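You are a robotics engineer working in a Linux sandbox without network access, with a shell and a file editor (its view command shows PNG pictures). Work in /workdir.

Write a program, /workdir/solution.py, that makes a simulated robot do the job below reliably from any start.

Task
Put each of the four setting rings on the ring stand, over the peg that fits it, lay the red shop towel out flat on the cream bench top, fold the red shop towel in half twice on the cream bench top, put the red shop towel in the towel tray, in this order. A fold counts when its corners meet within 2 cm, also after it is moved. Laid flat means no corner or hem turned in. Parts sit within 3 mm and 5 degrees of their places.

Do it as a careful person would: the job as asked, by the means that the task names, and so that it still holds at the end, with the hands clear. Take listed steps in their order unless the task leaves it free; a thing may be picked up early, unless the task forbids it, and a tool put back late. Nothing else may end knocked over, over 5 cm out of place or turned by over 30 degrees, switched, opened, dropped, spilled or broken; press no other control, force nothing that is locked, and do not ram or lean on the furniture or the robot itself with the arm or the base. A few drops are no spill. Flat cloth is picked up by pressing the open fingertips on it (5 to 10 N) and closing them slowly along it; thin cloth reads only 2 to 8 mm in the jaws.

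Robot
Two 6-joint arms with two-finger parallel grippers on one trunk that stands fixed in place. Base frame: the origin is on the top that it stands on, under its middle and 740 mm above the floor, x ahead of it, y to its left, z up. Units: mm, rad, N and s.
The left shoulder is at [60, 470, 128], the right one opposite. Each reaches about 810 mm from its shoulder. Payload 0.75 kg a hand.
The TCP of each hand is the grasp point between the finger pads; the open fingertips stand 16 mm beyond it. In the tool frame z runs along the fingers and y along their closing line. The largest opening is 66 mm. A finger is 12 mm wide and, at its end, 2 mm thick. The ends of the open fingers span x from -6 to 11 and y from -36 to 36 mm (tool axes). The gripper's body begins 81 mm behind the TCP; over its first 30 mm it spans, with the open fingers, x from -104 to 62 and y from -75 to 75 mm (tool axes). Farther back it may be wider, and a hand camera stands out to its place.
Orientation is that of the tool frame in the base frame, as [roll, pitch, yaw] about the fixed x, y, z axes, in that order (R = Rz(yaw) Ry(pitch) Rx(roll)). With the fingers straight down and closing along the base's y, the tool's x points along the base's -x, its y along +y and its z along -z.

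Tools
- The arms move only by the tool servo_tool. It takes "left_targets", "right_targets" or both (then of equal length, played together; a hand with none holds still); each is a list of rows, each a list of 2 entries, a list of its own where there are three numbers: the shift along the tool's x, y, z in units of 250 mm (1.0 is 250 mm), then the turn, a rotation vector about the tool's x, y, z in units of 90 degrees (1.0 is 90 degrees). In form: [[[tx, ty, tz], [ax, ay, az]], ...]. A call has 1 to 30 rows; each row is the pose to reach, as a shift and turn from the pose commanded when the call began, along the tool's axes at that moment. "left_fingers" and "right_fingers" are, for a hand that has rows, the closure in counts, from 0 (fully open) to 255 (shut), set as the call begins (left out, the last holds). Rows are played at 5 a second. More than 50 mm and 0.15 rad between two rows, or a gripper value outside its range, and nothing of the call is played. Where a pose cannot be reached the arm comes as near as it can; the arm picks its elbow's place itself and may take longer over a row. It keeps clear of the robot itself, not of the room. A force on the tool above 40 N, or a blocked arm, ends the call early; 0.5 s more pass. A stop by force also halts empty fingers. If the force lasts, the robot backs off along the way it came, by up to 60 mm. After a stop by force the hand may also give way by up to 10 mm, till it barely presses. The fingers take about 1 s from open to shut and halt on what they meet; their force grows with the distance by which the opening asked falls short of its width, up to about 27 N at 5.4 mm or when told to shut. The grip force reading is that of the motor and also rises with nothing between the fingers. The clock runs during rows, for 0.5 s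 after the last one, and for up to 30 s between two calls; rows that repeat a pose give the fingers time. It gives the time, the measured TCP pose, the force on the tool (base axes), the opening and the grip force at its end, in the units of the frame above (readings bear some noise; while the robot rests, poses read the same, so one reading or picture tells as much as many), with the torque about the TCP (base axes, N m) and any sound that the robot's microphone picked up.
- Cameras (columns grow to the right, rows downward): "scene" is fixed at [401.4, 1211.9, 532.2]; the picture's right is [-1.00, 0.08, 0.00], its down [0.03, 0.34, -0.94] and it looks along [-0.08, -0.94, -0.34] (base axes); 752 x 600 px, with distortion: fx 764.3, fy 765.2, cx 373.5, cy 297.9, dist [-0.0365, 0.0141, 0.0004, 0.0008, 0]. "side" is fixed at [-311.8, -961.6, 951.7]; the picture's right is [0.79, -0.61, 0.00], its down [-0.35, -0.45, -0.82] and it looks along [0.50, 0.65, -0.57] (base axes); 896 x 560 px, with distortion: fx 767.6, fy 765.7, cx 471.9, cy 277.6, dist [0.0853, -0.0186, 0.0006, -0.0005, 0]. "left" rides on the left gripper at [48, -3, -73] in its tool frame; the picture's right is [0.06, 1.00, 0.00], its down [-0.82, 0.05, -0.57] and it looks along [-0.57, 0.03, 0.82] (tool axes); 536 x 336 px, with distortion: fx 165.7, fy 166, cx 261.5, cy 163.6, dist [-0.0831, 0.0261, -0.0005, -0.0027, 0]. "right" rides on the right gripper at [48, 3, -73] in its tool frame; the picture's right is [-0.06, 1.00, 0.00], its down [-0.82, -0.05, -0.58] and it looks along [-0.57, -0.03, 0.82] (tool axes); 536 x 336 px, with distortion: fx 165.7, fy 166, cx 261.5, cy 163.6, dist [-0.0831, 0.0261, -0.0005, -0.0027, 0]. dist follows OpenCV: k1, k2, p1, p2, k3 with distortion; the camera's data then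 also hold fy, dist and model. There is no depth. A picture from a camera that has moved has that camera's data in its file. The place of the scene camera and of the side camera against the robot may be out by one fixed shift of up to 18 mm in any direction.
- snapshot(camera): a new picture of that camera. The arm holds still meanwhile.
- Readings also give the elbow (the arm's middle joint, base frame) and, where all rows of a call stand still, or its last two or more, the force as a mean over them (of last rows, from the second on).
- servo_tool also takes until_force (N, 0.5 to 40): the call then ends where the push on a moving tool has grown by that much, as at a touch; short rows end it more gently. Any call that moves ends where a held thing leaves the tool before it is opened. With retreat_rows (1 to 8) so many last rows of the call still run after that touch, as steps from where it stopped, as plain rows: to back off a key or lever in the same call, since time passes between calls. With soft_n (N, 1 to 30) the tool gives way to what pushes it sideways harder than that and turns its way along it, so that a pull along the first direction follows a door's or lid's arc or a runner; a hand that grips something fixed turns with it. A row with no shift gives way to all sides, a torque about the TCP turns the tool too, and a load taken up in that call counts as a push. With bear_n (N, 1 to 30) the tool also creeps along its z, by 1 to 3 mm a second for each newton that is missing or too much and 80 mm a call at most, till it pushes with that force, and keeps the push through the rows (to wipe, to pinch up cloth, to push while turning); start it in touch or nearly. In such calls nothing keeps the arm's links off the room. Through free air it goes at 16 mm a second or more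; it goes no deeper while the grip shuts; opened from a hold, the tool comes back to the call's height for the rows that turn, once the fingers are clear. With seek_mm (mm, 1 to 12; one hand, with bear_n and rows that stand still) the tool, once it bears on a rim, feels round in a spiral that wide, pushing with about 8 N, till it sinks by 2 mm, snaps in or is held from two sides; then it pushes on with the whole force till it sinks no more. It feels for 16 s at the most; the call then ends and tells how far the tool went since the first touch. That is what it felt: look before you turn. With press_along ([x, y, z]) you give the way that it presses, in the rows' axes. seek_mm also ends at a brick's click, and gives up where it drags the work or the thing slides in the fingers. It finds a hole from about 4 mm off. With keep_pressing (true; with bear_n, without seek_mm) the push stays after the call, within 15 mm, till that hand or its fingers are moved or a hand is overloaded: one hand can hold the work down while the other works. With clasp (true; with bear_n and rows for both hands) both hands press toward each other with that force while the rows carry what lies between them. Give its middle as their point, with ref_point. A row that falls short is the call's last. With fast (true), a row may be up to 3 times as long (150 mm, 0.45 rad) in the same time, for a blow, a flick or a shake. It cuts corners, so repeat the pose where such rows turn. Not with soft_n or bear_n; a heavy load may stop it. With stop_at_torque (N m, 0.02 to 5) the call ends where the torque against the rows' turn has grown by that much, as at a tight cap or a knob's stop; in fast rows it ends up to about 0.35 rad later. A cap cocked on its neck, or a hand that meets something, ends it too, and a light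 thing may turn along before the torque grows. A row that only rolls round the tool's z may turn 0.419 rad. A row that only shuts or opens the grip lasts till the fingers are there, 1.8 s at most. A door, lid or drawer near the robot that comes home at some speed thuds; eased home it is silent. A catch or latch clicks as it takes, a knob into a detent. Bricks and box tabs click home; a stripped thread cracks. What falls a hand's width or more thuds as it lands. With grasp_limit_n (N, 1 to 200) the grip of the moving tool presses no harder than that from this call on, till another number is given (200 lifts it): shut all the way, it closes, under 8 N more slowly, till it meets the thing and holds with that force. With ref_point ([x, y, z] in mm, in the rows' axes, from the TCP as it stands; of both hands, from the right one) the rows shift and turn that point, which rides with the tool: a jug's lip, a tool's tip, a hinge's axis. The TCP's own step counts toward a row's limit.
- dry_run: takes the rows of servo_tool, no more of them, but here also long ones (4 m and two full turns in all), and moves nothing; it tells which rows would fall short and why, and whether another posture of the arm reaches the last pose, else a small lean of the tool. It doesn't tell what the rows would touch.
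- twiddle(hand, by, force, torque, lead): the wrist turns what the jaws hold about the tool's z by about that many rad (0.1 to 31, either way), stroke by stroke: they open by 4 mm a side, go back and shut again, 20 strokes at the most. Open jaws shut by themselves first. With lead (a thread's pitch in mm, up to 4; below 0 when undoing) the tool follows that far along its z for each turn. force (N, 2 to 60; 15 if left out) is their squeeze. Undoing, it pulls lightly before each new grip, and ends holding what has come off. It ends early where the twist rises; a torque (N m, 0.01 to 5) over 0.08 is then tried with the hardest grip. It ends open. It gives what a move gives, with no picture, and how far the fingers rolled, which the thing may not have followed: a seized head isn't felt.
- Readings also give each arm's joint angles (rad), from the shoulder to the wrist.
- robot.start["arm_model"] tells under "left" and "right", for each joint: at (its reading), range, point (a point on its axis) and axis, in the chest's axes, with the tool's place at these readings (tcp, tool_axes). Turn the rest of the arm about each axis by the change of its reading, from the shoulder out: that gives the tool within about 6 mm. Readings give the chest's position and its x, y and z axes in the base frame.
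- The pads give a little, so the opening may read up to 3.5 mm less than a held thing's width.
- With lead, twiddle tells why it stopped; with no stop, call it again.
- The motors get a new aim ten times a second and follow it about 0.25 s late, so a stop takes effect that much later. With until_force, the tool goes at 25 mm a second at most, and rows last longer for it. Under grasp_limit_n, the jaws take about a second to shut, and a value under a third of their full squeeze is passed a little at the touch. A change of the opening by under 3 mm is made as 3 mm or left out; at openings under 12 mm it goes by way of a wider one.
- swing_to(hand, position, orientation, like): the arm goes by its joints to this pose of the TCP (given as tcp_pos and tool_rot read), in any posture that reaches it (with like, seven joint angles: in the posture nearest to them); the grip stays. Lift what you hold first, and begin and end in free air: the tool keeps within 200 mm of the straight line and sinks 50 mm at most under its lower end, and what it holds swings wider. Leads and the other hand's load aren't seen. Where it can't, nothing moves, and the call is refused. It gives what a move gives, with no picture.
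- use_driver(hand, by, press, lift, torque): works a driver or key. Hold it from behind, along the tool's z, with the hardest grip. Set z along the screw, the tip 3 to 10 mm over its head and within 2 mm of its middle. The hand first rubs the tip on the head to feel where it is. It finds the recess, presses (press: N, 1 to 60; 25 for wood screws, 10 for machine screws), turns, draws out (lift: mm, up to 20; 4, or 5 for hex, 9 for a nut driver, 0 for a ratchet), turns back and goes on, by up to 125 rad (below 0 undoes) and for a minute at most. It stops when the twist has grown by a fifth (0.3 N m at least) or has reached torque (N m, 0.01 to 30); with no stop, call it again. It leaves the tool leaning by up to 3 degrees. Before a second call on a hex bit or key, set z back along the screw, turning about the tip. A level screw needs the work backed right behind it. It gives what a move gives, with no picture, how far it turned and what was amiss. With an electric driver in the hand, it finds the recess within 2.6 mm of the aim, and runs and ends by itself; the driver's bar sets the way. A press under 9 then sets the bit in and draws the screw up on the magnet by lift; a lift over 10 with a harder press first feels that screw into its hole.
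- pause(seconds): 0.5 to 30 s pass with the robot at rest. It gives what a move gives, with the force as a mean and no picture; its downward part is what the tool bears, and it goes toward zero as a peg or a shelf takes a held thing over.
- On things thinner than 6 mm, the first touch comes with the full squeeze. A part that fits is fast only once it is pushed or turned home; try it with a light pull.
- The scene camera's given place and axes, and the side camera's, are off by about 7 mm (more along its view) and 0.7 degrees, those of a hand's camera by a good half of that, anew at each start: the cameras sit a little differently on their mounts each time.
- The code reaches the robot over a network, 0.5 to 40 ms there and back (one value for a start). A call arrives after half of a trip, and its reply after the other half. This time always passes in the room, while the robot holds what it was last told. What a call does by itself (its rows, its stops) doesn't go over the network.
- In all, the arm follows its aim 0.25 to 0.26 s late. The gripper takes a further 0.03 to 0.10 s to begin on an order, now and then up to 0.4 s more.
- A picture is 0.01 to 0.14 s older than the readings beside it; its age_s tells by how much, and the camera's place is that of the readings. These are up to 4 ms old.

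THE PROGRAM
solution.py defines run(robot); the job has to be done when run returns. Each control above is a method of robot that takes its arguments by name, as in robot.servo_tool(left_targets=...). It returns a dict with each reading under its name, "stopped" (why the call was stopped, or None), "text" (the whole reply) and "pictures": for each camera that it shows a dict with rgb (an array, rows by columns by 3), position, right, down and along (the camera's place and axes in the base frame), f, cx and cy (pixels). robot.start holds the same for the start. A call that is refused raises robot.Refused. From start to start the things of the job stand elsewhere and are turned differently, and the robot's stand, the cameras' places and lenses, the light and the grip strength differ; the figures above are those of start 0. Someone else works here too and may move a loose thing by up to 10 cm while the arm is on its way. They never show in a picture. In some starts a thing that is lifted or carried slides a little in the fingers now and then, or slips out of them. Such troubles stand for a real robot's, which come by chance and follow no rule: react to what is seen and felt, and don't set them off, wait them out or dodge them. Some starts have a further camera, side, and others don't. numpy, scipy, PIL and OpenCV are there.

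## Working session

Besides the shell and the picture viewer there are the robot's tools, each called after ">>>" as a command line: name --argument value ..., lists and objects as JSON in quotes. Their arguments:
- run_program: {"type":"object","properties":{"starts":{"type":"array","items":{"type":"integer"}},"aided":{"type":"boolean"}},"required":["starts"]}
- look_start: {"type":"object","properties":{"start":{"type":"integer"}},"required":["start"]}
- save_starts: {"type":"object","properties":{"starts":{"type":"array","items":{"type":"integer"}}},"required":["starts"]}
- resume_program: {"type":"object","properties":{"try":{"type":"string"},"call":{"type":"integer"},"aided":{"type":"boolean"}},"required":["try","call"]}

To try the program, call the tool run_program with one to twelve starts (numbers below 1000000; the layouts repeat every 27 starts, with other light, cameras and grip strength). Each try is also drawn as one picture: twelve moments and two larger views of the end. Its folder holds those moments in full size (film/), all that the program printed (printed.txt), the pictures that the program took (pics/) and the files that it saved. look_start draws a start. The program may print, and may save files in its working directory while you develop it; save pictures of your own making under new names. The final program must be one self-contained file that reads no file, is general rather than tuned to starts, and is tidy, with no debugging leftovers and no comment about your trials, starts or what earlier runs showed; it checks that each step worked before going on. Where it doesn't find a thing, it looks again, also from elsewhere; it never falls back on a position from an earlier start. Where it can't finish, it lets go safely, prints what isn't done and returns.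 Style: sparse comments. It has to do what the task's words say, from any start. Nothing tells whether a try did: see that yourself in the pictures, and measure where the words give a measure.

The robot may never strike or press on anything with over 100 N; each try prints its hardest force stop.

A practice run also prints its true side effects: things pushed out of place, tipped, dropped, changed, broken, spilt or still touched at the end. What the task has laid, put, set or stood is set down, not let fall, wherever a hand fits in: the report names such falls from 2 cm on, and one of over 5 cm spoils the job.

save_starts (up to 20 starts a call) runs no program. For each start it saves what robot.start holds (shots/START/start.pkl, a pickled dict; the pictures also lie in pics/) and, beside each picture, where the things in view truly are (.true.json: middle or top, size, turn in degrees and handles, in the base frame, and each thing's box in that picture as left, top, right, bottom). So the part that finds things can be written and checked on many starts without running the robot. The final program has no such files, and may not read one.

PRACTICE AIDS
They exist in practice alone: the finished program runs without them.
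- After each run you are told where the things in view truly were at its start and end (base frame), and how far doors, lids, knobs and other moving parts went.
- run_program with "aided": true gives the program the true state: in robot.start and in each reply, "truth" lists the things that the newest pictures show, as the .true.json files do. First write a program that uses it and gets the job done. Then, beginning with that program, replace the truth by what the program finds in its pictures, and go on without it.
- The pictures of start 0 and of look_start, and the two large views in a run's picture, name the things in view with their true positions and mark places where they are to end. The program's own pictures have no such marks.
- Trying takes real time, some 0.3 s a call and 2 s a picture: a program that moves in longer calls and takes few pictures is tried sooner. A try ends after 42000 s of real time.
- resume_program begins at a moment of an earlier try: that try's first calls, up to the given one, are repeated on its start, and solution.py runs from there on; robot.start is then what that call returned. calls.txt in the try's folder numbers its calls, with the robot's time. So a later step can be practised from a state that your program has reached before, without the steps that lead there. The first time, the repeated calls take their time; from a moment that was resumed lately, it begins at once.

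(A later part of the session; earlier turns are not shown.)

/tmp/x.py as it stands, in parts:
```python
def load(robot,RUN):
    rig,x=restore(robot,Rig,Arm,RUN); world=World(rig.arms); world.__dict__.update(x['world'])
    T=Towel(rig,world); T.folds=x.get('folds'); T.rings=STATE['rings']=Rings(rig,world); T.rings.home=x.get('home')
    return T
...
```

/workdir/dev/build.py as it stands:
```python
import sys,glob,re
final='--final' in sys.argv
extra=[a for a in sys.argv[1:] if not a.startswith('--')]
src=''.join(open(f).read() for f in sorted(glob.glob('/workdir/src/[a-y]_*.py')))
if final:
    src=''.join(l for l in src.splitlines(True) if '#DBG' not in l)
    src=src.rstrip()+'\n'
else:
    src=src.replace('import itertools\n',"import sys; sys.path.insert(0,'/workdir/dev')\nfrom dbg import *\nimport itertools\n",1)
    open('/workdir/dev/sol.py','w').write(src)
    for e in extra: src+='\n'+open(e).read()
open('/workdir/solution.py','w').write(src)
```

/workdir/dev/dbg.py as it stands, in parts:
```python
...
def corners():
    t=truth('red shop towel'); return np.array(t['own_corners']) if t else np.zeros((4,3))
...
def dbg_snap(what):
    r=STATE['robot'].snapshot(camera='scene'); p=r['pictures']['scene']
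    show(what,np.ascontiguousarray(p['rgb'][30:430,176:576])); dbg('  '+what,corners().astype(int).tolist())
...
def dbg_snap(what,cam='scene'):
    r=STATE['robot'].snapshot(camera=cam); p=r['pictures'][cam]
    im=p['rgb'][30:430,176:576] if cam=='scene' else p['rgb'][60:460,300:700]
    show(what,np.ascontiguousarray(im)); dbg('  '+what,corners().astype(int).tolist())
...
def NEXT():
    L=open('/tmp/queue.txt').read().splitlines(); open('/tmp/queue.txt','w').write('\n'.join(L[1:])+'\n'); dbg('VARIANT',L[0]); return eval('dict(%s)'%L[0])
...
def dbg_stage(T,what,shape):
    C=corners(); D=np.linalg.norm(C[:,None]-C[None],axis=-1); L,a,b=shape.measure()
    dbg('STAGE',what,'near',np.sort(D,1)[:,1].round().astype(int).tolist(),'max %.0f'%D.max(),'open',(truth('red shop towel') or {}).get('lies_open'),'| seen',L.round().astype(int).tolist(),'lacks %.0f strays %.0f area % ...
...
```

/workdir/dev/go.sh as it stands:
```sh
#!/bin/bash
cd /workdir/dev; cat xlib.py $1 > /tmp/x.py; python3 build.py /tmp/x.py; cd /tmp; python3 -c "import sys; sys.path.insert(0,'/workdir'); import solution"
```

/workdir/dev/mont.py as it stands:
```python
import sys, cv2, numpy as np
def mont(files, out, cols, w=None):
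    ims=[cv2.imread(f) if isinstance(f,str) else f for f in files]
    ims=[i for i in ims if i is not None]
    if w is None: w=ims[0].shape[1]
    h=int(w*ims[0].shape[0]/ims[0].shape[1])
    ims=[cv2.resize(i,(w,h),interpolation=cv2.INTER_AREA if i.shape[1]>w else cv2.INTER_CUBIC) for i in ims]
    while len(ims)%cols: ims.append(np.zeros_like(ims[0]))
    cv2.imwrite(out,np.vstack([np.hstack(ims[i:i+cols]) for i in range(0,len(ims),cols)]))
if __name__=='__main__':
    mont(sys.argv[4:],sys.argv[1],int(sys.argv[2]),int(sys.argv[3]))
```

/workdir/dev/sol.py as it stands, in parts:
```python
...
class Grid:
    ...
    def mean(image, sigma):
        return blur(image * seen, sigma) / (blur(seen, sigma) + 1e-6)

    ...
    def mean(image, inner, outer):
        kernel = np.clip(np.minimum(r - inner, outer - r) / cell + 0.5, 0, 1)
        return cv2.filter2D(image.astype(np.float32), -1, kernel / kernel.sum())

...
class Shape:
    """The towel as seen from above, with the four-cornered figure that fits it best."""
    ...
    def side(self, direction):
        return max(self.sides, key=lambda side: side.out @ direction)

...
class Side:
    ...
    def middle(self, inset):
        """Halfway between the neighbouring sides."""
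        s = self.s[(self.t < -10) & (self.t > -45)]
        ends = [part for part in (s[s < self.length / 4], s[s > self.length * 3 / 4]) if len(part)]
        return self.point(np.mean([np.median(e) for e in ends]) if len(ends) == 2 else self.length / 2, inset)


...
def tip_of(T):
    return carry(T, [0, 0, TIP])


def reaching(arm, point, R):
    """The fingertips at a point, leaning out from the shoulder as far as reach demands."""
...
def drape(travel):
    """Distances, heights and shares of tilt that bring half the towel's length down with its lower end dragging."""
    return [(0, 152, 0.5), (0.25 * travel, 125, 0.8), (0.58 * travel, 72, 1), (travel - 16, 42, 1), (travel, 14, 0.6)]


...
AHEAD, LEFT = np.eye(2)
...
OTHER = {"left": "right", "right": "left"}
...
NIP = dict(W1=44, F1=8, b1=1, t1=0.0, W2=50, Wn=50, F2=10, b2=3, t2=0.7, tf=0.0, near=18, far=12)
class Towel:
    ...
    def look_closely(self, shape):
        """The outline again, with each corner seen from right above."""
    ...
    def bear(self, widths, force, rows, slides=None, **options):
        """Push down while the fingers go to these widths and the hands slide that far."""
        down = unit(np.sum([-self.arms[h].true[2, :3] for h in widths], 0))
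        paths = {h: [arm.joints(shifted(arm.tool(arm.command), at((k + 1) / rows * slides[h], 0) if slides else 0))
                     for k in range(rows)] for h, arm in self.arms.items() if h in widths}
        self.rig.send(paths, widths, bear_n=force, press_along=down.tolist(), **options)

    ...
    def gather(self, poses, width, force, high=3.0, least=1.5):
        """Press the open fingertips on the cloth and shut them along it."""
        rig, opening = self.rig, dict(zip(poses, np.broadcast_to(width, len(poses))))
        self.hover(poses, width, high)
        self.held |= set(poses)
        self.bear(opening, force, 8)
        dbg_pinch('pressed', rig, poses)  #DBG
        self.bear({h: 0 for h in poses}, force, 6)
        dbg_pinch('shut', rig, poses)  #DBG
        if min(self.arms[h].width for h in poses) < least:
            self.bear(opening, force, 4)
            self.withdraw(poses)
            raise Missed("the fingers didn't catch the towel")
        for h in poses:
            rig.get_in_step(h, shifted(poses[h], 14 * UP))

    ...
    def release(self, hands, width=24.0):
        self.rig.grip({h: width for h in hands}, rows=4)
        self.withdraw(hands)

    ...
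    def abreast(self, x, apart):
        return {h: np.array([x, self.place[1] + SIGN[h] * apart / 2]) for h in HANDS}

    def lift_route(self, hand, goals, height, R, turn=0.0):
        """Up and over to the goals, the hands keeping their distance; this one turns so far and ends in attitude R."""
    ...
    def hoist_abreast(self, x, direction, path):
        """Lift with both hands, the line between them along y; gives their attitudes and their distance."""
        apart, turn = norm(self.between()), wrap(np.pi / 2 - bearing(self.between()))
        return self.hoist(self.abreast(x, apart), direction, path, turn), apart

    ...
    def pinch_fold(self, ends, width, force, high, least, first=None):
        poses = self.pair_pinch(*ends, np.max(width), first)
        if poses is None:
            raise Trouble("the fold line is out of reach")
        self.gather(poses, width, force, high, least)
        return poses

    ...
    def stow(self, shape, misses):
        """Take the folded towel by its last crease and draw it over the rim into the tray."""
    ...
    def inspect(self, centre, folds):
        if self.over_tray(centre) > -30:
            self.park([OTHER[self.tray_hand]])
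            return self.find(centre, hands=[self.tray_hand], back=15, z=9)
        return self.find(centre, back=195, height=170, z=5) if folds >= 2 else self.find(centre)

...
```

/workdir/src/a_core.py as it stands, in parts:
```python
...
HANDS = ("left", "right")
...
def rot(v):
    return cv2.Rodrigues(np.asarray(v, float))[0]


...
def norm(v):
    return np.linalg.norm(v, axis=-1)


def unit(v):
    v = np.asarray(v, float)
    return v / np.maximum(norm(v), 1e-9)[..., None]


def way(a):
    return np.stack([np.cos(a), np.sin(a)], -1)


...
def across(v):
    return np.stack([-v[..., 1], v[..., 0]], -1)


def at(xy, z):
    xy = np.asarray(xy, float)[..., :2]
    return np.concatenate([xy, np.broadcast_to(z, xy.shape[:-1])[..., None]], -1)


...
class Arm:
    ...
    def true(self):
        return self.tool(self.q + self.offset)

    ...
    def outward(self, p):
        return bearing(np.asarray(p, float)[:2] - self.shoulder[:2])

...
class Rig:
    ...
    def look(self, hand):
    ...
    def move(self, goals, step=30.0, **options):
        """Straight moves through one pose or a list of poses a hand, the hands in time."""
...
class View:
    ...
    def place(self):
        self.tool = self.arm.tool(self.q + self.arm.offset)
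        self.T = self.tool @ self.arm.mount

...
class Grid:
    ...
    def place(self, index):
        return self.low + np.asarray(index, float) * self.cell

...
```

```bash
cd /workdir && cat > /tmp/b.py <<'E'
import pickle,glob,numpy as np,sys
sys.path.insert(0,'dev'); np.set_printoptions(precision=0,suppress=True)
for d in sorted(glob.glob('runs/068_*')+glob.glob('runs/071_*')):
    try: w=pickle.load(open(d+'/ck_last.pkl','rb'))['extra']['world']
    except Exception as e: print(d,e); continue
    print(d[5:],w['low'],w['high'],w['tray'],w['stand'])
print(w.keys())
E
python3 /tmp/b.py; grep -n "def on_bench" -B2 -A8 src/c_scene.py; grep -n "self.low" src/c_scene.py; python3 - <<'E'
import json
for t in json.load(open('/workdir/start0/pics/000_scene.true.json')) if False else []: print(t)
E
ls shots | head -3; ls shots/1/pics
```

```text
068_start12 [ -60. -538.] [688. 698.] [ 270. -272.    2.] [480. 418.   1.]
068_start13 [ -60. -588.] [732. 650.] [ 316. -325.    2.] [574. 350.   4.]
068_start14 [ -60. -590.] [738. 650.] [ 320. -323.    2.] [578. 318.   3.]
068_start15 [ -60. -584.] [732. 656.] [ 322. -321.    2.] [579. 245.   2.]
068_start16 [ -60. -592.] [738. 650.] [ 317. -324.    2.] [580. 375.   1.]
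068_start17 [ -60. -540.] [688. 702.] [ 274. -269.    2.] [484. 416.   1.]
068_start18 [ -60. -588.] [730. 650.] [ 317. -322.    2.] [570. 353.   0.]
068_start19 [ -60. -586.] [736. 654.] [ 323. -316.    2.] [568. 309.   0.]
068_start20 [ -60. -590.] [732. 648.] [ 321. -324.    2.] [563. 324.   3.]
068_start21 [ -60. -592.] [728. 646.] [ 311. -324.    2.] [551. 289.   5.]
068_start22 [ -60. -592.] [734. 646.] [ 313. -323.    2.] [527. 298.   6.]
068_start23 [ -60. -542.] [684. 698.] [ 270. -271.    2.] [456. 335.   3.]
071_start108 [ -60. -598.] [740. 638.] [ 314. -327.    2.] [574. 280.   3.]
071_start109 [ -60. -592.] [740. 648.] [ 324. -321.    2.] [566. 294.   2.]
071_start110 [ -60. -542.] [688. 696.] [ 271. -275.    2.] [599. 245.   1.]
071_start111 [ -60. -588.] [734. 652.] [ 319. -320.    2.] [569. 330.   0.]
071_start112 [ -60. -582.] [738. 654.] [ 327. -316.    2.] [599. 340.   4.]
071_start113 [ -60. -586.] [732. 652.] [ 318. -319.    2.] [580. 318.   4.]
071_start114 [ -60. -544.] [690. 692.] [ 266. -276.    2.] [470. 331.   3.]
071_start115 [ -60. -598.] [742. 644.] [ 320. -326.    2.] [596. 307.   1.]
071_start116 [ -60. -540.] [688. 696.] [ 271. -272.    2.] [387. 365.   4.]
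071_start117 [ -60. -684.] [742. 554.] [ 329. -415.    2.] [617. 158.   2.]
071_start119 [ -60. -538.] [680. 698.] [ 267. -272.    2.] [486. 409.   2.]
071_start120 [ -60. -540.] [686. 700.] [ 271. -271.    2.] [478. 416.   1.]
dict_keys(['bases', 'low', 'high', 'tray', 'stand', 'heap', 'rings', 'seated'])
208-        self.rings, self.seated = {}, set()
209-
210:    def on_bench(self, xy, margin=0.0):
211-        xy = np.asarray(xy)[..., :2]
212-        return np.all((xy > self.low + margin) & (xy < self.high - margin), -1)
213-
214-    def robot_gap(self, points):
215-        gaps = [post_gap(points, np.zeros(2), 58, 170), post_gap(points, np.zeros(2), 28, 2000)]
216-        for base in self.bases:
217-            gaps += [post_gap(points, base, 135, 25), post_gap(points, base, 95, 200)]
218-        return np.min(gaps, 0)
207:        self.low = self.high = self.tray = self.stand = self.heap = None
212:        return np.all((xy > self.low + margin) & (xy < self.high - margin), -1)
246:        self.low = grid.place([0, columns[0] - 5])
248:        grid = Grid(self.low, self.high, 1.5)
260:        return Grid(np.maximum(centre[:2] - half, self.low), np.minimum(centre[:2] + half, self.high), cell)
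0
1
10
000_left.json
000_left.png
000_left.true.json
000_right.json
000_right.png
000_right.true.json
000_scene.json
000_scene.png
000_scene.true.json
000_side.json
000_side.png
000_side.true.json
```

View /workdir/start0/pics/000_side.png

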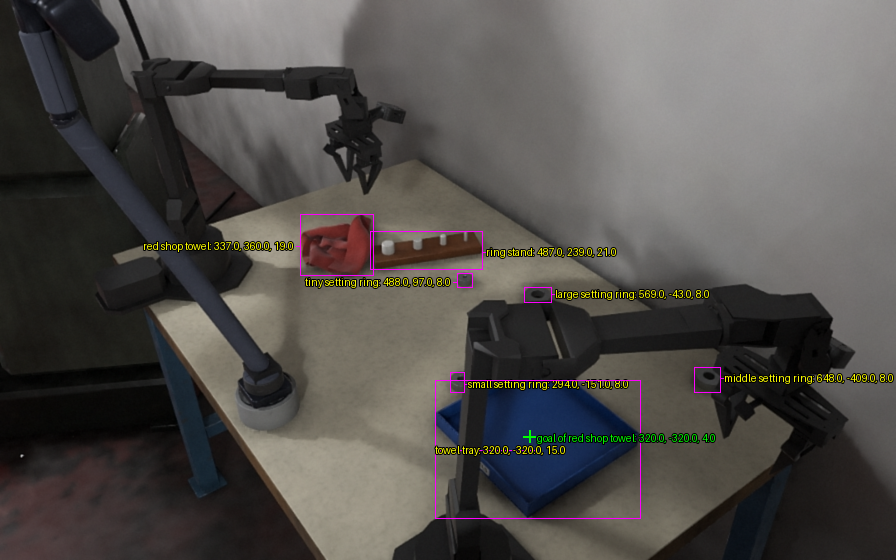

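```bash
cd /workdir && cat > dev/x_l1.py <<'E'
def I(v): return str(np.round(v).astype(int).tolist()).replace(' ','')
def stack(tag,o,d):
    STATE['robot'].snapshot(camera='right'); C=corners()[o]; a=C[:,:2]@d; b=C[:,:2]@across(d)
    dbg('RESULT',tag,'long',I(a.mean()-a),'side',I(b-b.mean()),'z',I(C[:,2]),'MAX %.0f'%norm(C[:,None,:2]-C[:,:2]).max())
def lay(T,starts,attitudes,direction,path,tilts,step=20):
    def station(hand, s, z, share):
        arm, point = T.arms[hand], starts[hand] + s * direction
        home = -way(arm.outward(point))
        axis = at(across(home if home @ direction > 0.9 else direction), 0)
        return reaching(arm, at(point, z), rot(share * tilts[hand] * axis) @ attitudes[hand])
    T.rig.move({h: [station(h, *place) for place in path] for h in HANDS}, step=step)
def order():
    P=corners(); k=np.argsort(P[:,1]); (rn,rf),(ln,lf)=[sorted(j,key=lambda k:P[k,0]) for j in (k[:2],k[2:])]; return [rn,rf,lf,ln]
P2=dict(V0=[(0,152,.5),(51,125,.8),(119,72,1),(189,42,1),(205,14,.6)],
 V1=[(0,140,.5),(30,112,.7),(150,100,1),(220,72,1),(280,42,1),(305,14,.6)],
 V3=[(0,140,.5),(40,100,.7),(150,85,1),(230,55,1),(285,30,1),(305,14,.6)],
 V4=[(0,140,.5),(50,80,.7),(100,110,1),(150,75,1),(190,95,1),(250,55,1),(305,14,.6)])
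P1=dict(V0=drape(250),V1=[(0,145,.5),(30,115,.7),(160,103,1),(240,72,1),(300,42,1),(330,14,.6)],V3=[(0,145,.5),(40,100,.7),(150,85,1),(230,55,1),(285,30,1),(305,14,.6)])
def first(T,shape,lays,o):
    ends = [shape.side(d * LEFT).middle(16) + NIP['b1'] * AHEAD for d in (1, -1)]
    T.pinch_fold(ends, NIP['W1'], NIP['F1'], 3, 1.0)
    attitudes, apart = T.hoist_abreast(105.0, AHEAD, [(0, 170), (120, 70), (250, 12)]); starts=T.abreast(105.0, apart)
    dbg('RESULT w',[a.width for a in T.arms.values()])
    for n,(v,t) in enumerate(lays):
        if n: lay(T,starts,attitudes,AHEAD,[(200,120,0),(120,170,0),(0,170,0)],{h:0 for h in HANDS},30)
        stack('  hang',o,AHEAD); lay(T,starts,attitudes,AHEAD,P1[v],{h:t for h in HANDS}); stack('F1 %s %s'%(v,t),o,AHEAD)
    T.release(HANDS); stack('F1 released',o,AHEAD); return T.place + (P1[v][-1][0]-240) * AHEAD
def second(T,shape,lays,o):
    hand, edge, crease = T.tray_hand, shape.side(-AHEAD), shape.side(AHEAD)
    direction = unit(edge.point(edge.length - 25, 0) - edge.point(25, 0))
    inward, near = across(direction), edge.middle(NIP['near']) - NIP['b2'] * direction
    ends = near, near + inward * ((crease.middle(NIP['far']) - near) @ inward)
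    widths = np.array([NIP['Wn'] if h == hand else NIP['W2'] for h in HANDS])
    poses = T.pinch_fold(ends, widths, NIP['F2'], 4, 1.5, hand)
    attitudes = {h: P[:3, :3] for h, P in poses.items()}
    shift = (T.place[1] - near[1]) * LEFT
    starts = {h: tip_of(P)[:2] + shift - 205 * direction for h, P in poses.items()}
    T.rig.move({h: T.lift_route(h, starts, 170, attitudes[h]) for h in HANDS}, step=25)
    dbg('RESULT w',[a.width for a in T.arms.values()]); dbg_snap('hang5','side')
    for n,(v,t) in enumerate(lays):
        if n: lay(T,starts,attitudes,direction,[(190,120,0),(120,170,0),(0,170,0)],{h:0 for h in HANDS},30)
        stack('  hang',o,direction); lay(T,starts,attitudes,direction,P2[v],{hand:t,OTHER[hand]:0}); stack('F2 %s %s'%(v,t),o,direction); dbg_snap('down','side')
    T.release(HANDS); stack('F2 released',o,direction); return shape.centre + shift + (P2[v][-1][0]-275) * direction
def run0(robot):
    v=NEXT(); T=load(robot,v.pop('ck')); o=v.get('o') or order(); dbg('RESULT order',o)
    s=T.look_closely(T.look(T.place)) if 'o' not in v else T.inspect(T.place,1)
    for op in v['ops']:
        if isinstance(op,dict): NIP.update(op)
        elif op==3: s=T.inspect(T.stow(s,0),3); stack('stowed',o,-LEFT)
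        else: s=T.inspect((first,second)[op[0]-1](T,s,op[1:],o),op[0]); dbg_stage(T,'step%d'%op[0],s)
E
dev/go.sh x_l1.py; echo "ck='076_start40/ck_233',ops=[dict(b1=0),(1,('V1',0),('V0',0),('V3',0),('V0',0.6),('V0',0)),(2,('V1',0),('V0',0.7),('V0',0),('V1',0.7),('V3',0),('V4',0),('V1',0))]" > /tmp/queue.txt; cat dev/res.sh
```

```text
#!/bin/bash
# res.sh n : logs of the last n runs and a montage of their RESULT shapes
cd /workdir; date; F=""
for d in $(ls -d runs/* | tail -$1); do grep -hE "VARIANT|RESULT|nip[01]|OP |CRASH|Error|Trouble|TROUBLE|STAGE" $d/log.txt | cut -d'|' -f1,2 | cut -c1-170
for n in $(grep -hE "RESULT|STAGE" $d/log.txt | grep -v before | cut -d' ' -f1 | tr -d '['); do F="$F $(printf '%s/%04d_shape.png' $d $n)"; done; done
python3 dev/mont.py /tmp/m.png 5 320 $F
```

>>> resume_program --try "076_start40" --call 233 --aided true

```text
start 40: the program ran to its end; ended at 496 s after 93 calls; force stops 0; side effects: none; picture: runs/079_start40/film.png
truly, at the start (base frame, mm): ring stand middle [579.0, 304.0, 21.0], turned -146.0 degrees; tiny setting ring middle [404.0, -546.0, 8.0], turned -106.0 degrees; small setting ring middle [540.0, -369.0, 8.0], turned -37.0 degrees; middle setting ring middle [526.0, -223.0, 8.0], turned -151.0 degrees; large setting ring middle [652.0, -296.0, 8.0], turned -109.0 degrees; red shop towel middle [265.0, 337.0, 17.0], its own corners [[238.0, 333.0, 1.0], [201.0, 272.0, 7.0], [188.0, 291.0, 29.0], [381.0, 425.0, 1.0]], 24% lying open; cream bench top top [335.0, 30.0, 0.0], turned -90.0 degrees; towel tray top [320.0, -320.0, 4.0], turned -90.0 degrees; towel tray middle [320.0, -320.0, 15.0], turned -90.0 degrees
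truly, at the end (base frame, mm): ring stand middle [579.0, 304.0, 21.0], turned -146.0 degrees; tiny setting ring middle [404.0, -546.0, 8.0], turned -106.0 degrees; small setting ring middle [540.0, -369.0, 8.0], turned -37.0 degrees; middle setting ring middle [526.0, -223.0, 8.0], turned -151.0 degrees; large setting ring middle [652.0, -296.0, 8.0], turned -109.0 degrees; red shop towel middle [315.0, 6.0, 9.0], its own corners [[225.0, 79.0, 2.0], [245.0, 8.0, 1.0], [301.0, 107.0, 1.0], [300.0, 109.0, 3.0]], 29% lying open; cream bench top top [335.0, 30.0, 0.0], turned -90.0 degrees; towel tray top [320.0, -320.0, 4.0], turned -90.0 degrees; towel tray middle [320.0, -320.0, 15.0], turned -90.0 degrees
```

```bash
cd /workdir; grep -h "RESULT\|CRASH\|Trouble\|STAGE" runs/079*/log.txt | cut -c1-170
```

```text
[233 334s] RESULT order [np.int64(1), np.int64(2), np.int64(3), np.int64(0)]
[250 362s] RESULT w [2.7, 2.4]
[251 362s] RESULT   hang long [-3,-3,-1,7] side [-159,-157,158,158] z [26,22,27,28] MAX 317
[253 368s] RESULT F1 V1 0 long [-2,-4,0,6] side [-159,-157,160,157] z [3,1,2,3] MAX 319
[255 372s] RESULT   hang long [-2,-4,2,4] side [-157,-158,157,158] z [28,25,27,28] MAX 316
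[257 376s] RESULT F1 V0 0 long [3,-5,0,2] side [-158,-160,158,159] z [1,1,2,4] MAX 319
[259 379s] RESULT   hang long [-6,-8,6,8] side [-157,-158,157,158] z [27,24,28,28] MAX 316
[261 385s] RESULT F1 V3 0 long [1,-4,0,4] side [-159,-159,159,159] z [2,1,1,3] MAX 318
[263 388s] RESULT   hang long [-8,-11,7,11] side [-157,-159,157,158] z [29,25,27,27] MAX 318
[265 393s] RESULT F1 V0 0.6 long [3,-1,-3,1] side [-159,-159,158,159] z [2,1,1,3] MAX 318
[267 397s] RESULT   hang long [-5,-11,6,9] side [-156,-159,157,157] z [31,24,28,28] MAX 317
[269 401s] RESULT F1 V0 0 long [4,-5,-2,2] side [-158,-160,158,159] z [1,1,1,3] MAX 319
[273 406s] RESULT F1 released long [4,-4,-2,3] side [-158,-159,158,159] z [1,1,1,3] MAX 318
[276 408s] STAGE step1 near [5, 8, 8, 5] max 318 open 0.53 | seen [158, 314, 159, 312] lacks 5 strays 3 area 0.529 | [[220, 194, 3], [219, -123, 1], [227, -124, 1], [225,
[284 430s] RESULT w [3.6, 3.3]
[286 430s] RESULT   hang long [-16,-12,5,22] side [4,6,0,-10] z [24,17,27,38] MAX 40
[288 435s] RESULT F2 V1 0 long [-61,20,21,20] side [13,4,-7,-11] z [1,1,1,2] MAX 84
[291 439s] RESULT   hang long [-28,0,0,27] side [2,9,-1,-11] z [30,17,27,42] MAX 57
[293 443s] RESULT F2 V0 0.7 long [-63,22,20,21] side [26,1,-10,-16] z [1,1,1,3] MAX 94
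[296 446s] RESULT   hang long [-24,3,3,18] side [2,7,4,-14] z [26,12,16,37] MAX 45
[298 450s] RESULT F2 V0 0 long [-59,23,22,13] side [15,3,0,-18] z [1,1,2,2] MAX 83
[301 453s] RESULT   hang long [0,-21,-5,27] side [-21,27,33,-38] z [25,1,1,32] MAX 81
[303 459s] RESULT F2 V1 0.7 long [-72,36,37,0] side [-10,29,30,-48] z [1,1,3,1] MAX 116
[306 463s] RESULT   hang long [-31,13,16,2] side [-45,50,52,-56] z [29,1,2,33] MAX 109
[308 468s] RESULT F2 V3 0 long [-66,38,40,-11] side [-19,30,28,-39] z [1,1,3,1] MAX 116
[311 472s] RESULT   hang long [-29,11,16,2] side [-46,50,51,-56] z [34,1,2,37] MAX 108
[313 477s] RESULT F2 V4 0 long [-66,33,35,-2] side [-20,32,29,-41] z [1,1,3,1] MAX 113
[316 481s] RESULT   hang long [-14,-8,0,23] side [-39,46,45,-51] z [28,1,1,38] MAX 102
[318 486s] RESULT F2 V1 0 long [-67,31,33,3] side [-24,33,33,-43] z [1,1,3,1] MAX 115
[323 491s] RESULT F2 released long [-68,31,33,3] side [-23,33,32,-43] z [1,1,3,2] MAX 115
[326 496s] STAGE step2 near [74, 74, 3, 3] max 115 open 0.29 | seen [162, 148, 168, 203] lacks 26 strays 308 area 0.292 | [[225, 79, 2], [245, 8, 1], [301, 107, 1], [300,
```

```bash
cd /workdir && ls runs/079*/ | grep png; python3 dev/mont.py /tmp/m.png 4 400 runs/079*/0276_shape.png runs/079*/*hang5.png runs/079*/028*down.png runs/079*/029*down.png runs/079*/0304_down.png runs/079*/0326_shape.png; grep -h "hover\|pressed\|shut" runs/079*/log.txt
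```

```text
0236_shape.png
0242_shape.png
0276_shape.png
0285_hang5.png
0289_down.png
0294_down.png
0299_down.png
0304_down.png
0309_down.png
0314_down.png
0319_down.png
0326_shape.png
film.png
[245 348s]   hover left at [287. 201.] err [-1.  -0.3  4.4] closing -1.0 lean 0.00 F 2.23 w 44.10
[245 348s]   hover right at [284. -75.] err [-0.9 -1.2  3.2] closing 0.9 lean 0.00 F 2.26 w 44.10
[246 350s]   pressed left at [287. 201.] err [-0.1 -0.9  1.7] closing -0.1 lean 0.00 F 11.22 w 43.80
[246 350s]   pressed right at [284. -75.] err [-0.2  0.4  1.9] closing 0.2 lean 0.00 F 11.47 w 43.80
[247 356s]   shut left at [287. 201.] err [ 0.4 -1.2  1.6] closing 0.4 lean 0.00 F 9.89 w 3.00
[247 356s]   shut right at [284. -75.] err [-0.9  1.   1.8] closing 0.9 lean 0.00 F 9.82 w 2.40
[279 415s]   hover left at [360.  35.] err [-0.8  0.1  4.3] closing 0.1 lean 0.20 F 1.92 w 50.10
[279 415s]   hover right at [231.  35.] err [ 1.7 -1.7  3. ] closing 1.7 lean 0.00 F 6.42 w 49.80
[280 418s]   pressed left at [360.  35.] err [-0.8 -0.7  2.3] closing -0.7 lean 0.20 F 12.56 w 49.80
[280 418s]   pressed right at [231.  35.] err [ 2.2 -0.9  2.7] closing 0.9 lean 0.00 F 10.99 w 49.80
[281 424s]   shut left at [360.  35.] err [-1.  -2.4  2. ] closing -2.4 lean 0.20 F 11.47 w 3.60
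[281 424s]   shut right at [231.  35.] err [2.7 0.2 2.9] closing -0.2 lean 0.00 F 11.81 w 5.10
```

View /tmp/m.png

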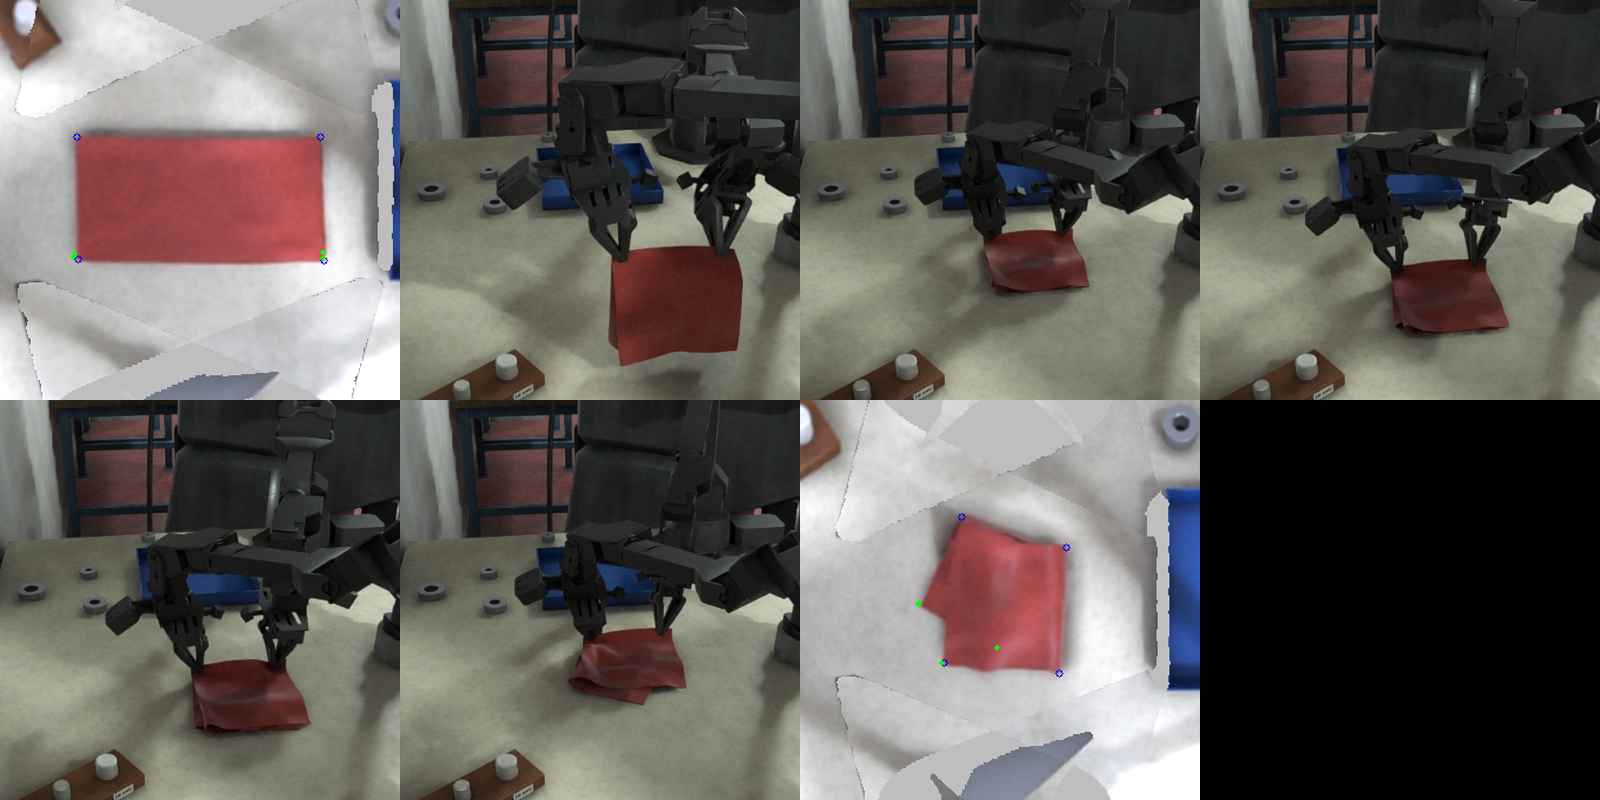

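```bash
cd /workdir && ls -la --time-style=+%d-%H:%M dev/x_[cef]*.py | awk '{print $5,$6,$7}' | sort -k2 | tr '\n' ';'; echo; for f in x_f1 x_f2 x_f3; do echo "== $f"; cut -c1-170 dev/$f.py | head -40; done
```

```text
1075 02-12:23 dev/x_cal.py;328 02-12:34 dev/x_c1.py;848 02-12:36 dev/x_c2.py;862 02-12:41 dev/x_c3.py;683 02-12:45 dev/x_c4.py;976 02-12:47 dev/x_c5.py;1136 02-12:49 dev/x_c6.py;447 02-12:54 dev/x_c7.py;1240 02-12:57 dev/x_c8.py;1622 02-13:00 dev/x_c9.py;1836 02-13:06 dev/x_c10.py;2037 02-13:13 dev/x_c11.py;568 02-13:20 dev/x_c12.py;1300 02-17:38 dev/x_f1.py;1113 02-17:43 dev/x_f2.py;1295 02-17:54 dev/x_f3.py;1367 02-18:12 dev/x_f5.py;135 02-18:24 dev/x_f4.py;818 02-18:28 dev/x_f6.py;1225 03-02:21 dev/x_e1.py;1342 03-03:08 dev/x_e2.py;247 03-03:27 dev/x_e3.py;1910 03-03:36 dev/x_e4.py;172 03-03:56 dev/x_e5.py;1016 03-07:23 dev/x_e6.py;1012 03-07:40 dev/x_e7.py;1459 03-07:48 dev/x_e8.py;2537 03-07:56 dev/x_e9.py;1195 03-07:58 dev/x_e10.py;197 03-11:25 dev/x_full.py;
== x_f1
def run(robot):
    rig,_=resume(robot,'013_start10/ck_181'); A=rig.arms
    snap('side'); C=tw()[:,:2]+[-1.5,1]; INNER=17; BACK=0.65
    src={'left':C[3],'right':C[0]}; dst={'left':C[2],'right':C[1]}; u=np.array([1.0,0]); side={'left':np.array([0,-1.0]),'right':np.array([0,1.0])}
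    S={h:(src[h]+side[h]*9,u,INNER,10) for h in HANDS}
    M,H=pinch3(rig,S); pics(rig,'a'); tw()
    for h in HANDS: rig.get_in_step(h,tip_pose(A[h],at(M[h]+u*4,15),H[h]))
    def arc(ts):
        G={h:[] for h in HANDS}
        for t in ts:
            for h in HANDS:
                a,b=M[h],dst[h]+side[h]*9-u*(INNER+3); r=norm(b-a)/2
                G[h].append(tip_lean(A[h],at(a+(b-a)*(1-np.cos(np.pi*t))/2,6+0.78*r*np.sin(np.pi*t)),H[h],BACK*min(1,max(0,2*t-0.5)),np.pi))
        return G
    rig.move(arc([0.15,0.26,0.37,0.48,0.6]),step=20); snap('scene'); C=tw()[:,:2]+[-1.5,1]; dst={'left':C[2],'right':C[1]}; pics(rig,'b')
    rig.move(arc([0.7,0.8,0.9,0.95]),step=16); rig.move(arc([1.0]),step=6); snap('scene'); meet(); checkpoint(rig)
    rig.grip({h:16 for h in HANDS}); snap('side'); meet(); rig.move({h:[shifted(A[h].true,[25,0,8]),shifted(A[h].true,[40,0,50])] for h in HANDS},step=10); pics(rig,'c')
    rig.travel({h:A[h].rest for h in HANDS},floor=CLEAR); snap('scene'); meet(); checkpoint(rig)
== x_f2
def run(robot):
    rig,_=resume(robot,'023_start10/ck_205'); A=rig.arms; off=np.array([-1.5,1])
    C=meet()[:,:2]+off
    pat(rig,'right',C[0]+[-6,8],np.pi/2); snap('side'); C=meet()[:,:2]+off; rig.travel({'right':A['right'].rest},floor=CLEAR)
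    pat(rig,'left',C[3]+[-6,-8],-np.pi/2); snap('side'); C=meet()[:,:2]+off; checkpoint(rig)
    h='left'; u=np.array([0,-1.0]); e=C[2]+[-72,-3]; INNER=22
    M,H=pinch3(rig,{h:(e,u,INNER,5)}); pics(rig,'a',[h]); C=meet()[:,:2]+off
    rig.get_in_step(h,tip_pose(A[h],at(M[h]+u*4,15),H[h]))
    a,b=M[h],C[1]+[-72,0]-u*(INNER+3); r=norm(b-a)/2
    arc=lambda ts: {h:[tip_pose(A[h],at(a+(b-a)*(1-np.cos(np.pi*t))/2,8+0.75*r*np.sin(np.pi*t)),H[h]) for t in ts]}
    rig.move(arc([0.15,0.26,0.37,0.48,0.6]),step=20); snap('scene'); meet(); pics(rig,'b',[h])
    rig.move(arc([0.7,0.8,0.9,0.95,1.0]),step=14); snap('scene'); meet(); pics(rig,'c',[h]); checkpoint(rig)
    rig.grip({h:30}); meet(); rig.move({h:shifted(A[h].true,[0,0,50])},step=10); pics(rig,'d',[h])
    rig.travel({h:A[h].rest for h in HANDS},floor=CLEAR); snap('scene','side'); meet(); checkpoint(rig)
== x_f3
def run(robot):
    rig,_=resume(robot,'024_start10/ck_218'); A=rig.arms; off=np.array([-1.5,1])
    C=meet()[:,:2]+off
    def side_look(h,p,hd,name):
        T=tip_lean(A[h],at(p-way(hd)*25,22),hd,0.5,hd); rig.travel({h:T},floor=70,widths={h:66}); v=rig.look(h); show(name,cv2.resize(v.rgb[40:200,161:361],None,fx=3,fy=3
    rig.travel({'left':A['left'].rest},floor=CLEAR)
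    h='right'; side_look(h,C[0],np.pi/2,'r0')
    P=lambda d,z: tip_pose(A[h],at(C[0]+d,z),np.pi/2)
    rig.travel({h:P([-30,5],30)},floor=70,widths={h:0}); rig.creep(h,[P([-30,5],z) for z in (15,8,5)]); meet()
    for d in (-10,0,10,20):
        rig.creep(h,[P([d,5],5)]); snap('scene'); meet()
    rig.move({h:P([20,5],50)},step=10); snap('scene'); C=meet()[:,:2]+off; side_look(h,C[0],np.pi/2,'r1')
    rig.travel({h:A[h].rest},floor=CLEAR)
    h='left'; side_look(h,C[3],-np.pi/2,'l0')
    for k in range(2):
        T=tip_pose(A[h],at(C[3]+[0,-3],0),-np.pi/2)
        rig.travel({h:shifted(T,[-8,0,35])},floor=60,widths={h:0}); rig.creep(h,[shifted(T,d) for d in ([-8,0,20],[-3,0,10],[0,0,5])]); rig.press(h,5); snap('scene'); mee
        rig.move({h:shifted(A[h].true,[0,0,40])},step=10); rig.get_in_step(h); snap('scene'); C=meet()[:,:2]+off
    side_look(h,C[3],-np.pi/2,'l1')
```

```bash
cd /workdir && python3 - <<'E'
import sys; sys.path.insert(0,'dev'); from ed import *
sub(F,[("        self.bear({h: 0 for h in poses}, force, 6)\n","        if NIP.get('slow'): self.bear({h: 0 for h in poses}, force, 12, grasp_limit_n=NIP['slow']); self.bear({h: 0 for h in poses}, force, 2, grasp_limit_n=NIP.get('hold',200))  #DBG\n        if not NIP.get('slow'):  #DBG\n         self.bear({h: 0 for h in poses}, force, 6)\n")])
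sub('dev/x_l1.py',[("P2=dict(","P2=dict(S1=[(0,160,.5),(110,130,.8),(190,95,1),(260,50,1),(305,14,.6)],S2=[(0,158,.5),(70,134,.8),(130,95,1),(200,45,1),(235,14,.6)],"),
 ("for n,(v,t) in enumerate(lays):\n        if n: lay(T,starts,attitudes,direction,","for n,(v,t,step) in enumerate(lays):\n        if n: lay(T,starts,attitudes,direction,"),
 ("{hand:t,OTHER[hand]:0});","{hand:t,OTHER[hand]:0},step);"),
 ("    attitudes = {h: P[:3, :3]","    stack('  shut %s'%[a.width for a in T.arms.values()],o,direction)\n    attitudes = {h: P[:3, :3]"),
 ("    s=T.look_closely(T.look(T.place)) if 'o' not in v else T.inspect(T.place,1)\n","    s=T.look_closely(T.look(T.place)) if 'o' not in v else Shape([T.rig.look(h) for h in HANDS],T.world); stack('  before',o,-LEFT)\n"),
 ("        else: s=T.inspect(","        elif op is v['ops'][-1] and op[0]==2: second(T,s,op[1:],o)\n        else: s=T.inspect("),
 ("; dbg_snap('down','side')",""),("; dbg('RESULT order',o)","")])
E
dev/go.sh x_l1.py; cat > /tmp/queue.txt <<'E'
ck='079_start40/ck_276',o=[1,2,3,0],ops=[dict(b2=0,Wn=62,W2=62,F2=12),(2,('S1',0.7,30),('S1',0,44))]
ck='079_start40/ck_276',o=[1,2,3,0],ops=[dict(b2=0,Wn=50,W2=50,F2=10,slow=5),(2,('S1',0.7,30))]
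ck='079_start40/ck_276',o=[1,2,3,0],ops=[dict(b2=0,Wn=50,W2=50,F2=18),(2,('S1',0.7,30))]
ck='079_start40/ck_276',o=[1,2,3,0],ops=[dict(b2=0,Wn=50,W2=50,F2=4),(2,('S1',0.7,30))]
E
cat > dev/r.sh <<'E'
#!/bin/bash
cd /workdir; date; for d in $(ls -d runs/* | tail -$1); do grep -hE "VARIANT|RESULT|CRASH|Error|Trouble|TROUBLE" $d/log.txt | grep -v before | sed 's/^\[\([0-9]*\) [0-9]*s\] RESULT//; s/.*ops=/@'${d:5:3}' /' | cut -c1-150; done
E
chmod +x dev/r.sh
```

```text
(no output)
```

>>> resume_program --try "079_start40" --call 276 --aided true

```text
start 40: the program ran to its end; ended at 442 s after 24 calls; force stops 0; side effects: none; picture: runs/080_start40/film.png
truly, at the start (base frame, mm): ring stand middle [579.0, 304.0, 21.0], turned -146.0 degrees; tiny setting ring middle [404.0, -546.0, 8.0], turned -106.0 degrees; small setting ring middle [540.0, -369.0, 8.0], turned -37.0 degrees; middle setting ring middle [526.0, -223.0, 8.0], turned -151.0 degrees; large setting ring middle [652.0, -296.0, 8.0], turned -109.0 degrees; red shop towel middle [265.0, 337.0, 17.0], its own corners [[238.0, 333.0, 1.0], [201.0, 272.0, 7.0], [188.0, 291.0, 29.0], [381.0, 425.0, 1.0]], 24% lying open; cream bench top top [335.0, 30.0, 0.0], turned -90.0 degrees; towel tray top [320.0, -320.0, 4.0], turned -90.0 degrees; towel tray middle [320.0, -320.0, 15.0], turned -90.0 degrees
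truly, at the end (base frame, mm): ring stand middle [579.0, 304.0, 21.0], turned -146.0 degrees; tiny setting ring middle [404.0, -546.0, 8.0], turned -106.0 degrees; small setting ring middle [540.0, -369.0, 8.0], turned -37.0 degrees; middle setting ring middle [526.0, -223.0, 8.0], turned -151.0 degrees; large setting ring middle [652.0, -296.0, 8.0], turned -109.0 degrees; red shop towel middle [320.0, -1.0, 6.0], its own corners [[235.0, 85.0, 1.0], [233.0, 56.0, 1.0], [337.0, 103.0, 1.0], [314.0, 113.0, 3.0]], 32% lying open; cream bench top top [335.0, 30.0, 0.0], turned -90.0 degrees; towel tray top [320.0, -320.0, 4.0], turned -90.0 degrees; towel tray middle [320.0, -320.0, 15.0], turned -90.0 degrees
```

>>> resume_program --try "079_start40" --call 276 --aided true

```text
start 40: the program ran to its end; ended at 439 s after 21 calls; force stops 0; side effects: none; picture: runs/081_start40/film.png
truly, at the start (base frame, mm): ring stand middle [579.0, 304.0, 21.0], turned -146.0 degrees; tiny setting ring middle [404.0, -546.0, 8.0], turned -106.0 degrees; small setting ring middle [540.0, -369.0, 8.0], turned -37.0 degrees; middle setting ring middle [526.0, -223.0, 8.0], turned -151.0 degrees; large setting ring middle [652.0, -296.0, 8.0], turned -109.0 degrees; red shop towel middle [265.0, 337.0, 17.0], its own corners [[238.0, 333.0, 1.0], [201.0, 272.0, 7.0], [188.0, 291.0, 29.0], [381.0, 425.0, 1.0]], 24% lying open; cream bench top top [335.0, 30.0, 0.0], turned -90.0 degrees; towel tray top [320.0, -320.0, 4.0], turned -90.0 degrees; towel tray middle [320.0, -320.0, 15.0], turned -90.0 degrees
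truly, at the end (base frame, mm): ring stand middle [579.0, 304.0, 21.0], turned -146.0 degrees; tiny setting ring middle [404.0, -546.0, 8.0], turned -106.0 degrees; small setting ring middle [540.0, -369.0, 8.0], turned -37.0 degrees; middle setting ring middle [526.0, -223.0, 8.0], turned -151.0 degrees; large setting ring middle [652.0, -296.0, 8.0], turned -109.0 degrees; red shop towel middle [303.0, 2.0, 5.0], its own corners [[227.0, 82.0, 3.0], [225.0, 66.0, 1.0], [246.0, 88.0, 1.0], [248.0, 94.0, 1.0]], 27% lying open; cream bench top top [335.0, 30.0, 0.0], turned -90.0 degrees; towel tray top [320.0, -320.0, 4.0], turned -90.0 degrees; towel tray middle [320.0, -320.0, 15.0], turned -90.0 degrees
```

>>> resume_program --try "079_start40" --call 276 --aided true

```text
start 40: the program ran to its end; ended at 438 s after 20 calls; force stops 0; side effects: none; picture: runs/082_start40/film.png
truly, at the start (base frame, mm): ring stand middle [579.0, 304.0, 21.0], turned -146.0 degrees; tiny setting ring middle [404.0, -546.0, 8.0], turned -106.0 degrees; small setting ring middle [540.0, -369.0, 8.0], turned -37.0 degrees; middle setting ring middle [526.0, -223.0, 8.0], turned -151.0 degrees; large setting ring middle [652.0, -296.0, 8.0], turned -109.0 degrees; red shop towel middle [265.0, 337.0, 17.0], its own corners [[238.0, 333.0, 1.0], [201.0, 272.0, 7.0], [188.0, 291.0, 29.0], [381.0, 425.0, 1.0]], 24% lying open; cream bench top top [335.0, 30.0, 0.0], turned -90.0 degrees; towel tray top [320.0, -320.0, 4.0], turned -90.0 degrees; towel tray middle [320.0, -320.0, 15.0], turned -90.0 degrees
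truly, at the end (base frame, mm): ring stand middle [579.0, 304.0, 21.0], turned -146.0 degrees; tiny setting ring middle [404.0, -546.0, 8.0], turned -106.0 degrees; small setting ring middle [540.0, -369.0, 8.0], turned -37.0 degrees; middle setting ring middle [526.0, -223.0, 8.0], turned -151.0 degrees; large setting ring middle [652.0, -296.0, 8.0], turned -109.0 degrees; red shop towel middle [297.0, 1.0, 4.0], its own corners [[226.0, 81.0, 5.0], [227.0, 69.0, 1.0], [231.0, 86.0, 2.0], [227.0, 82.0, 4.0]], 26% lying open; cream bench top top [335.0, 30.0, 0.0], turned -90.0 degrees; towel tray top [320.0, -320.0, 4.0], turned -90.0 degrees; towel tray middle [320.0, -320.0, 15.0], turned -90.0 degrees
```

>>> resume_program --try "079_start40" --call 276 --aided true

```text
start 40: the program ran to its end; ended at 436 s after 20 calls; force stops 0; side effects: none; picture: runs/083_start40/film.png
truly, at the start (base frame, mm): ring stand middle [579.0, 304.0, 21.0], turned -146.0 degrees; tiny setting ring middle [404.0, -546.0, 8.0], turned -106.0 degrees; small setting ring middle [540.0, -369.0, 8.0], turned -37.0 degrees; middle setting ring middle [526.0, -223.0, 8.0], turned -151.0 degrees; large setting ring middle [652.0, -296.0, 8.0], turned -109.0 degrees; red shop towel middle [265.0, 337.0, 17.0], its own corners [[238.0, 333.0, 1.0], [201.0, 272.0, 7.0], [188.0, 291.0, 29.0], [381.0, 425.0, 1.0]], 24% lying open; cream bench top top [335.0, 30.0, 0.0], turned -90.0 degrees; towel tray top [320.0, -320.0, 4.0], turned -90.0 degrees; towel tray middle [320.0, -320.0, 15.0], turned -90.0 degrees
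truly, at the end (base frame, mm): ring stand middle [579.0, 304.0, 21.0], turned -146.0 degrees; tiny setting ring middle [404.0, -546.0, 8.0], turned -106.0 degrees; small setting ring middle [540.0, -369.0, 8.0], turned -37.0 degrees; middle setting ring middle [526.0, -223.0, 8.0], turned -151.0 degrees; large setting ring middle [652.0, -296.0, 8.0], turned -109.0 degrees; red shop towel middle [297.0, 0.0, 4.0], its own corners [[220.0, 76.0, 6.0], [230.0, 73.0, 1.0], [228.0, 80.0, 3.0], [231.0, 81.0, 6.0]], 27% lying open; cream bench top top [335.0, 30.0, 0.0], turned -90.0 degrees; towel tray top [320.0, -320.0, 4.0], turned -90.0 degrees; towel tray middle [320.0, -320.0, 15.0], turned -90.0 degrees
```

```bash
cd /workdir && dev/r.sh 4; grep before runs/080*/log.txt
```

```text
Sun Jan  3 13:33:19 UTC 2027
@080 [dict(b2=0,Wn=62,W2=62,F2=12),(2,('S1',0.7,30),('S1',0,44))]
   shut [3.6, 10.5] long [-136,-142,138,140] side [-3,3,1,-2] z [1,1,1,3] MAX 281
 w [3.6, 10.5]
   hang long [3,-38,21,14] side [-26,35,28,-38] z [34,1,1,22] MAX 89
 F2 S1 0.7 long [-34,14,25,-4] side [-38,49,27,-38] z [1,1,3,1] MAX 99
   hang long [-9,-9,19,-1] side [-38,49,37,-49] z [36,1,1,25] MAX 98
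 F2 S1 0 long [-33,13,24,-5] side [-47,58,35,-45] z [1,1,3,1] MAX 115
 F2 released long [-33,14,24,-4] side [-47,57,34,-45] z [1,1,3,1] MAX 114
@081 [dict(b2=0,Wn=50,W2=50,F2=10,slow=5),(2,('S1',0.7,30))]
   shut [3.9, 3.9] long [-140,-142,140,141] side [-2,2,2,-1] z [1,1,1,3] MAX 283
 w [3.9, 3.3]
   hang long [-11,-10,1,21] side [3,2,5,-11] z [22,16,17,34] MAX 35
 F2 S1 0.7 long [-16,5,11,0] side [-12,10,12,-10] z [1,1,1,3] MAX 36
 F2 released long [-16,5,11,0] side [-12,10,12,-10] z [1,1,1,3] MAX 36
@082 [dict(b2=0,Wn=50,W2=50,F2=18),(2,('S1',0.7,30))]
   shut [5.1, 3.3] long [-139,-143,140,141] side [-8,-2,6,4] z [1,1,1,3] MAX 284
 w [5.1, 3.3]
   hang long [-17,-13,8,23] side [12,0,-4,-8] z [19,15,27,35] MAX 44
 F2 S1 0.7 long [-11,7,3,2] side [-1,4,0,-2] z [1,2,4,6] MAX 18
 F2 released long [-10,6,3,2] side [-1,3,-1,-2] z [1,2,4,5] MAX 17
@083 [dict(b2=0,Wn=50,W2=50,F2=4),(2,('S1',0.7,30))]
   shut [3.3, 5.4] long [-139,-142,140,141] side [-4,1,3,0] z [1,1,1,3] MAX 282
 w [3.3, 5.1]
   hang long [-8,-2,1,8] side [8,2,2,-11] z [17,15,21,30] MAX 25
 F2 S1 0.7 long [-5,3,3,-1] side [3,1,4,-7] z [1,3,6,6] MAX 12
 F2 released long [-5,2,3,-1] side [3,1,4,-7] z [1,3,6,6] MAX 12
[279 408s] RESULT   before long [-158,-159,158,159] side [-4,4,2,-3] z [1,1,1,3] MAX 318
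```

```bash
cd /workdir && cat > /tmp/queue.txt <<'E'
ck='079_start40/ck_276',o=[1,2,3,0],ops=[dict(b2=0,Wn=42,W2=42,F2=4),(2,('S1',0.7,30))]
ck='079_start40/ck_276',o=[1,2,3,0],ops=[dict(b2=4,Wn=46,W2=46,F2=1),(2,('S1',0.7,30))]
ck='079_start40/ck_276',o=[1,2,3,0],ops=[dict(b2=-4,Wn=46,W2=46,F2=3,near=12),(2,('S1',0.7,30))]
ck='079_start40/ck_276',o=[1,2,3,0],ops=[dict(b2=0,Wn=46,W2=46,F2=3,near=28,far=20),(2,('S1',0.7,30))]
ck='079_start40/ck_276',o=[1,2,3,0],ops=[dict(b2=0,Wn=46,W2=46,F2=3,slow=10,hold=10),(2,('S1',0.7,30))]
E
```

```text
(no output)
```

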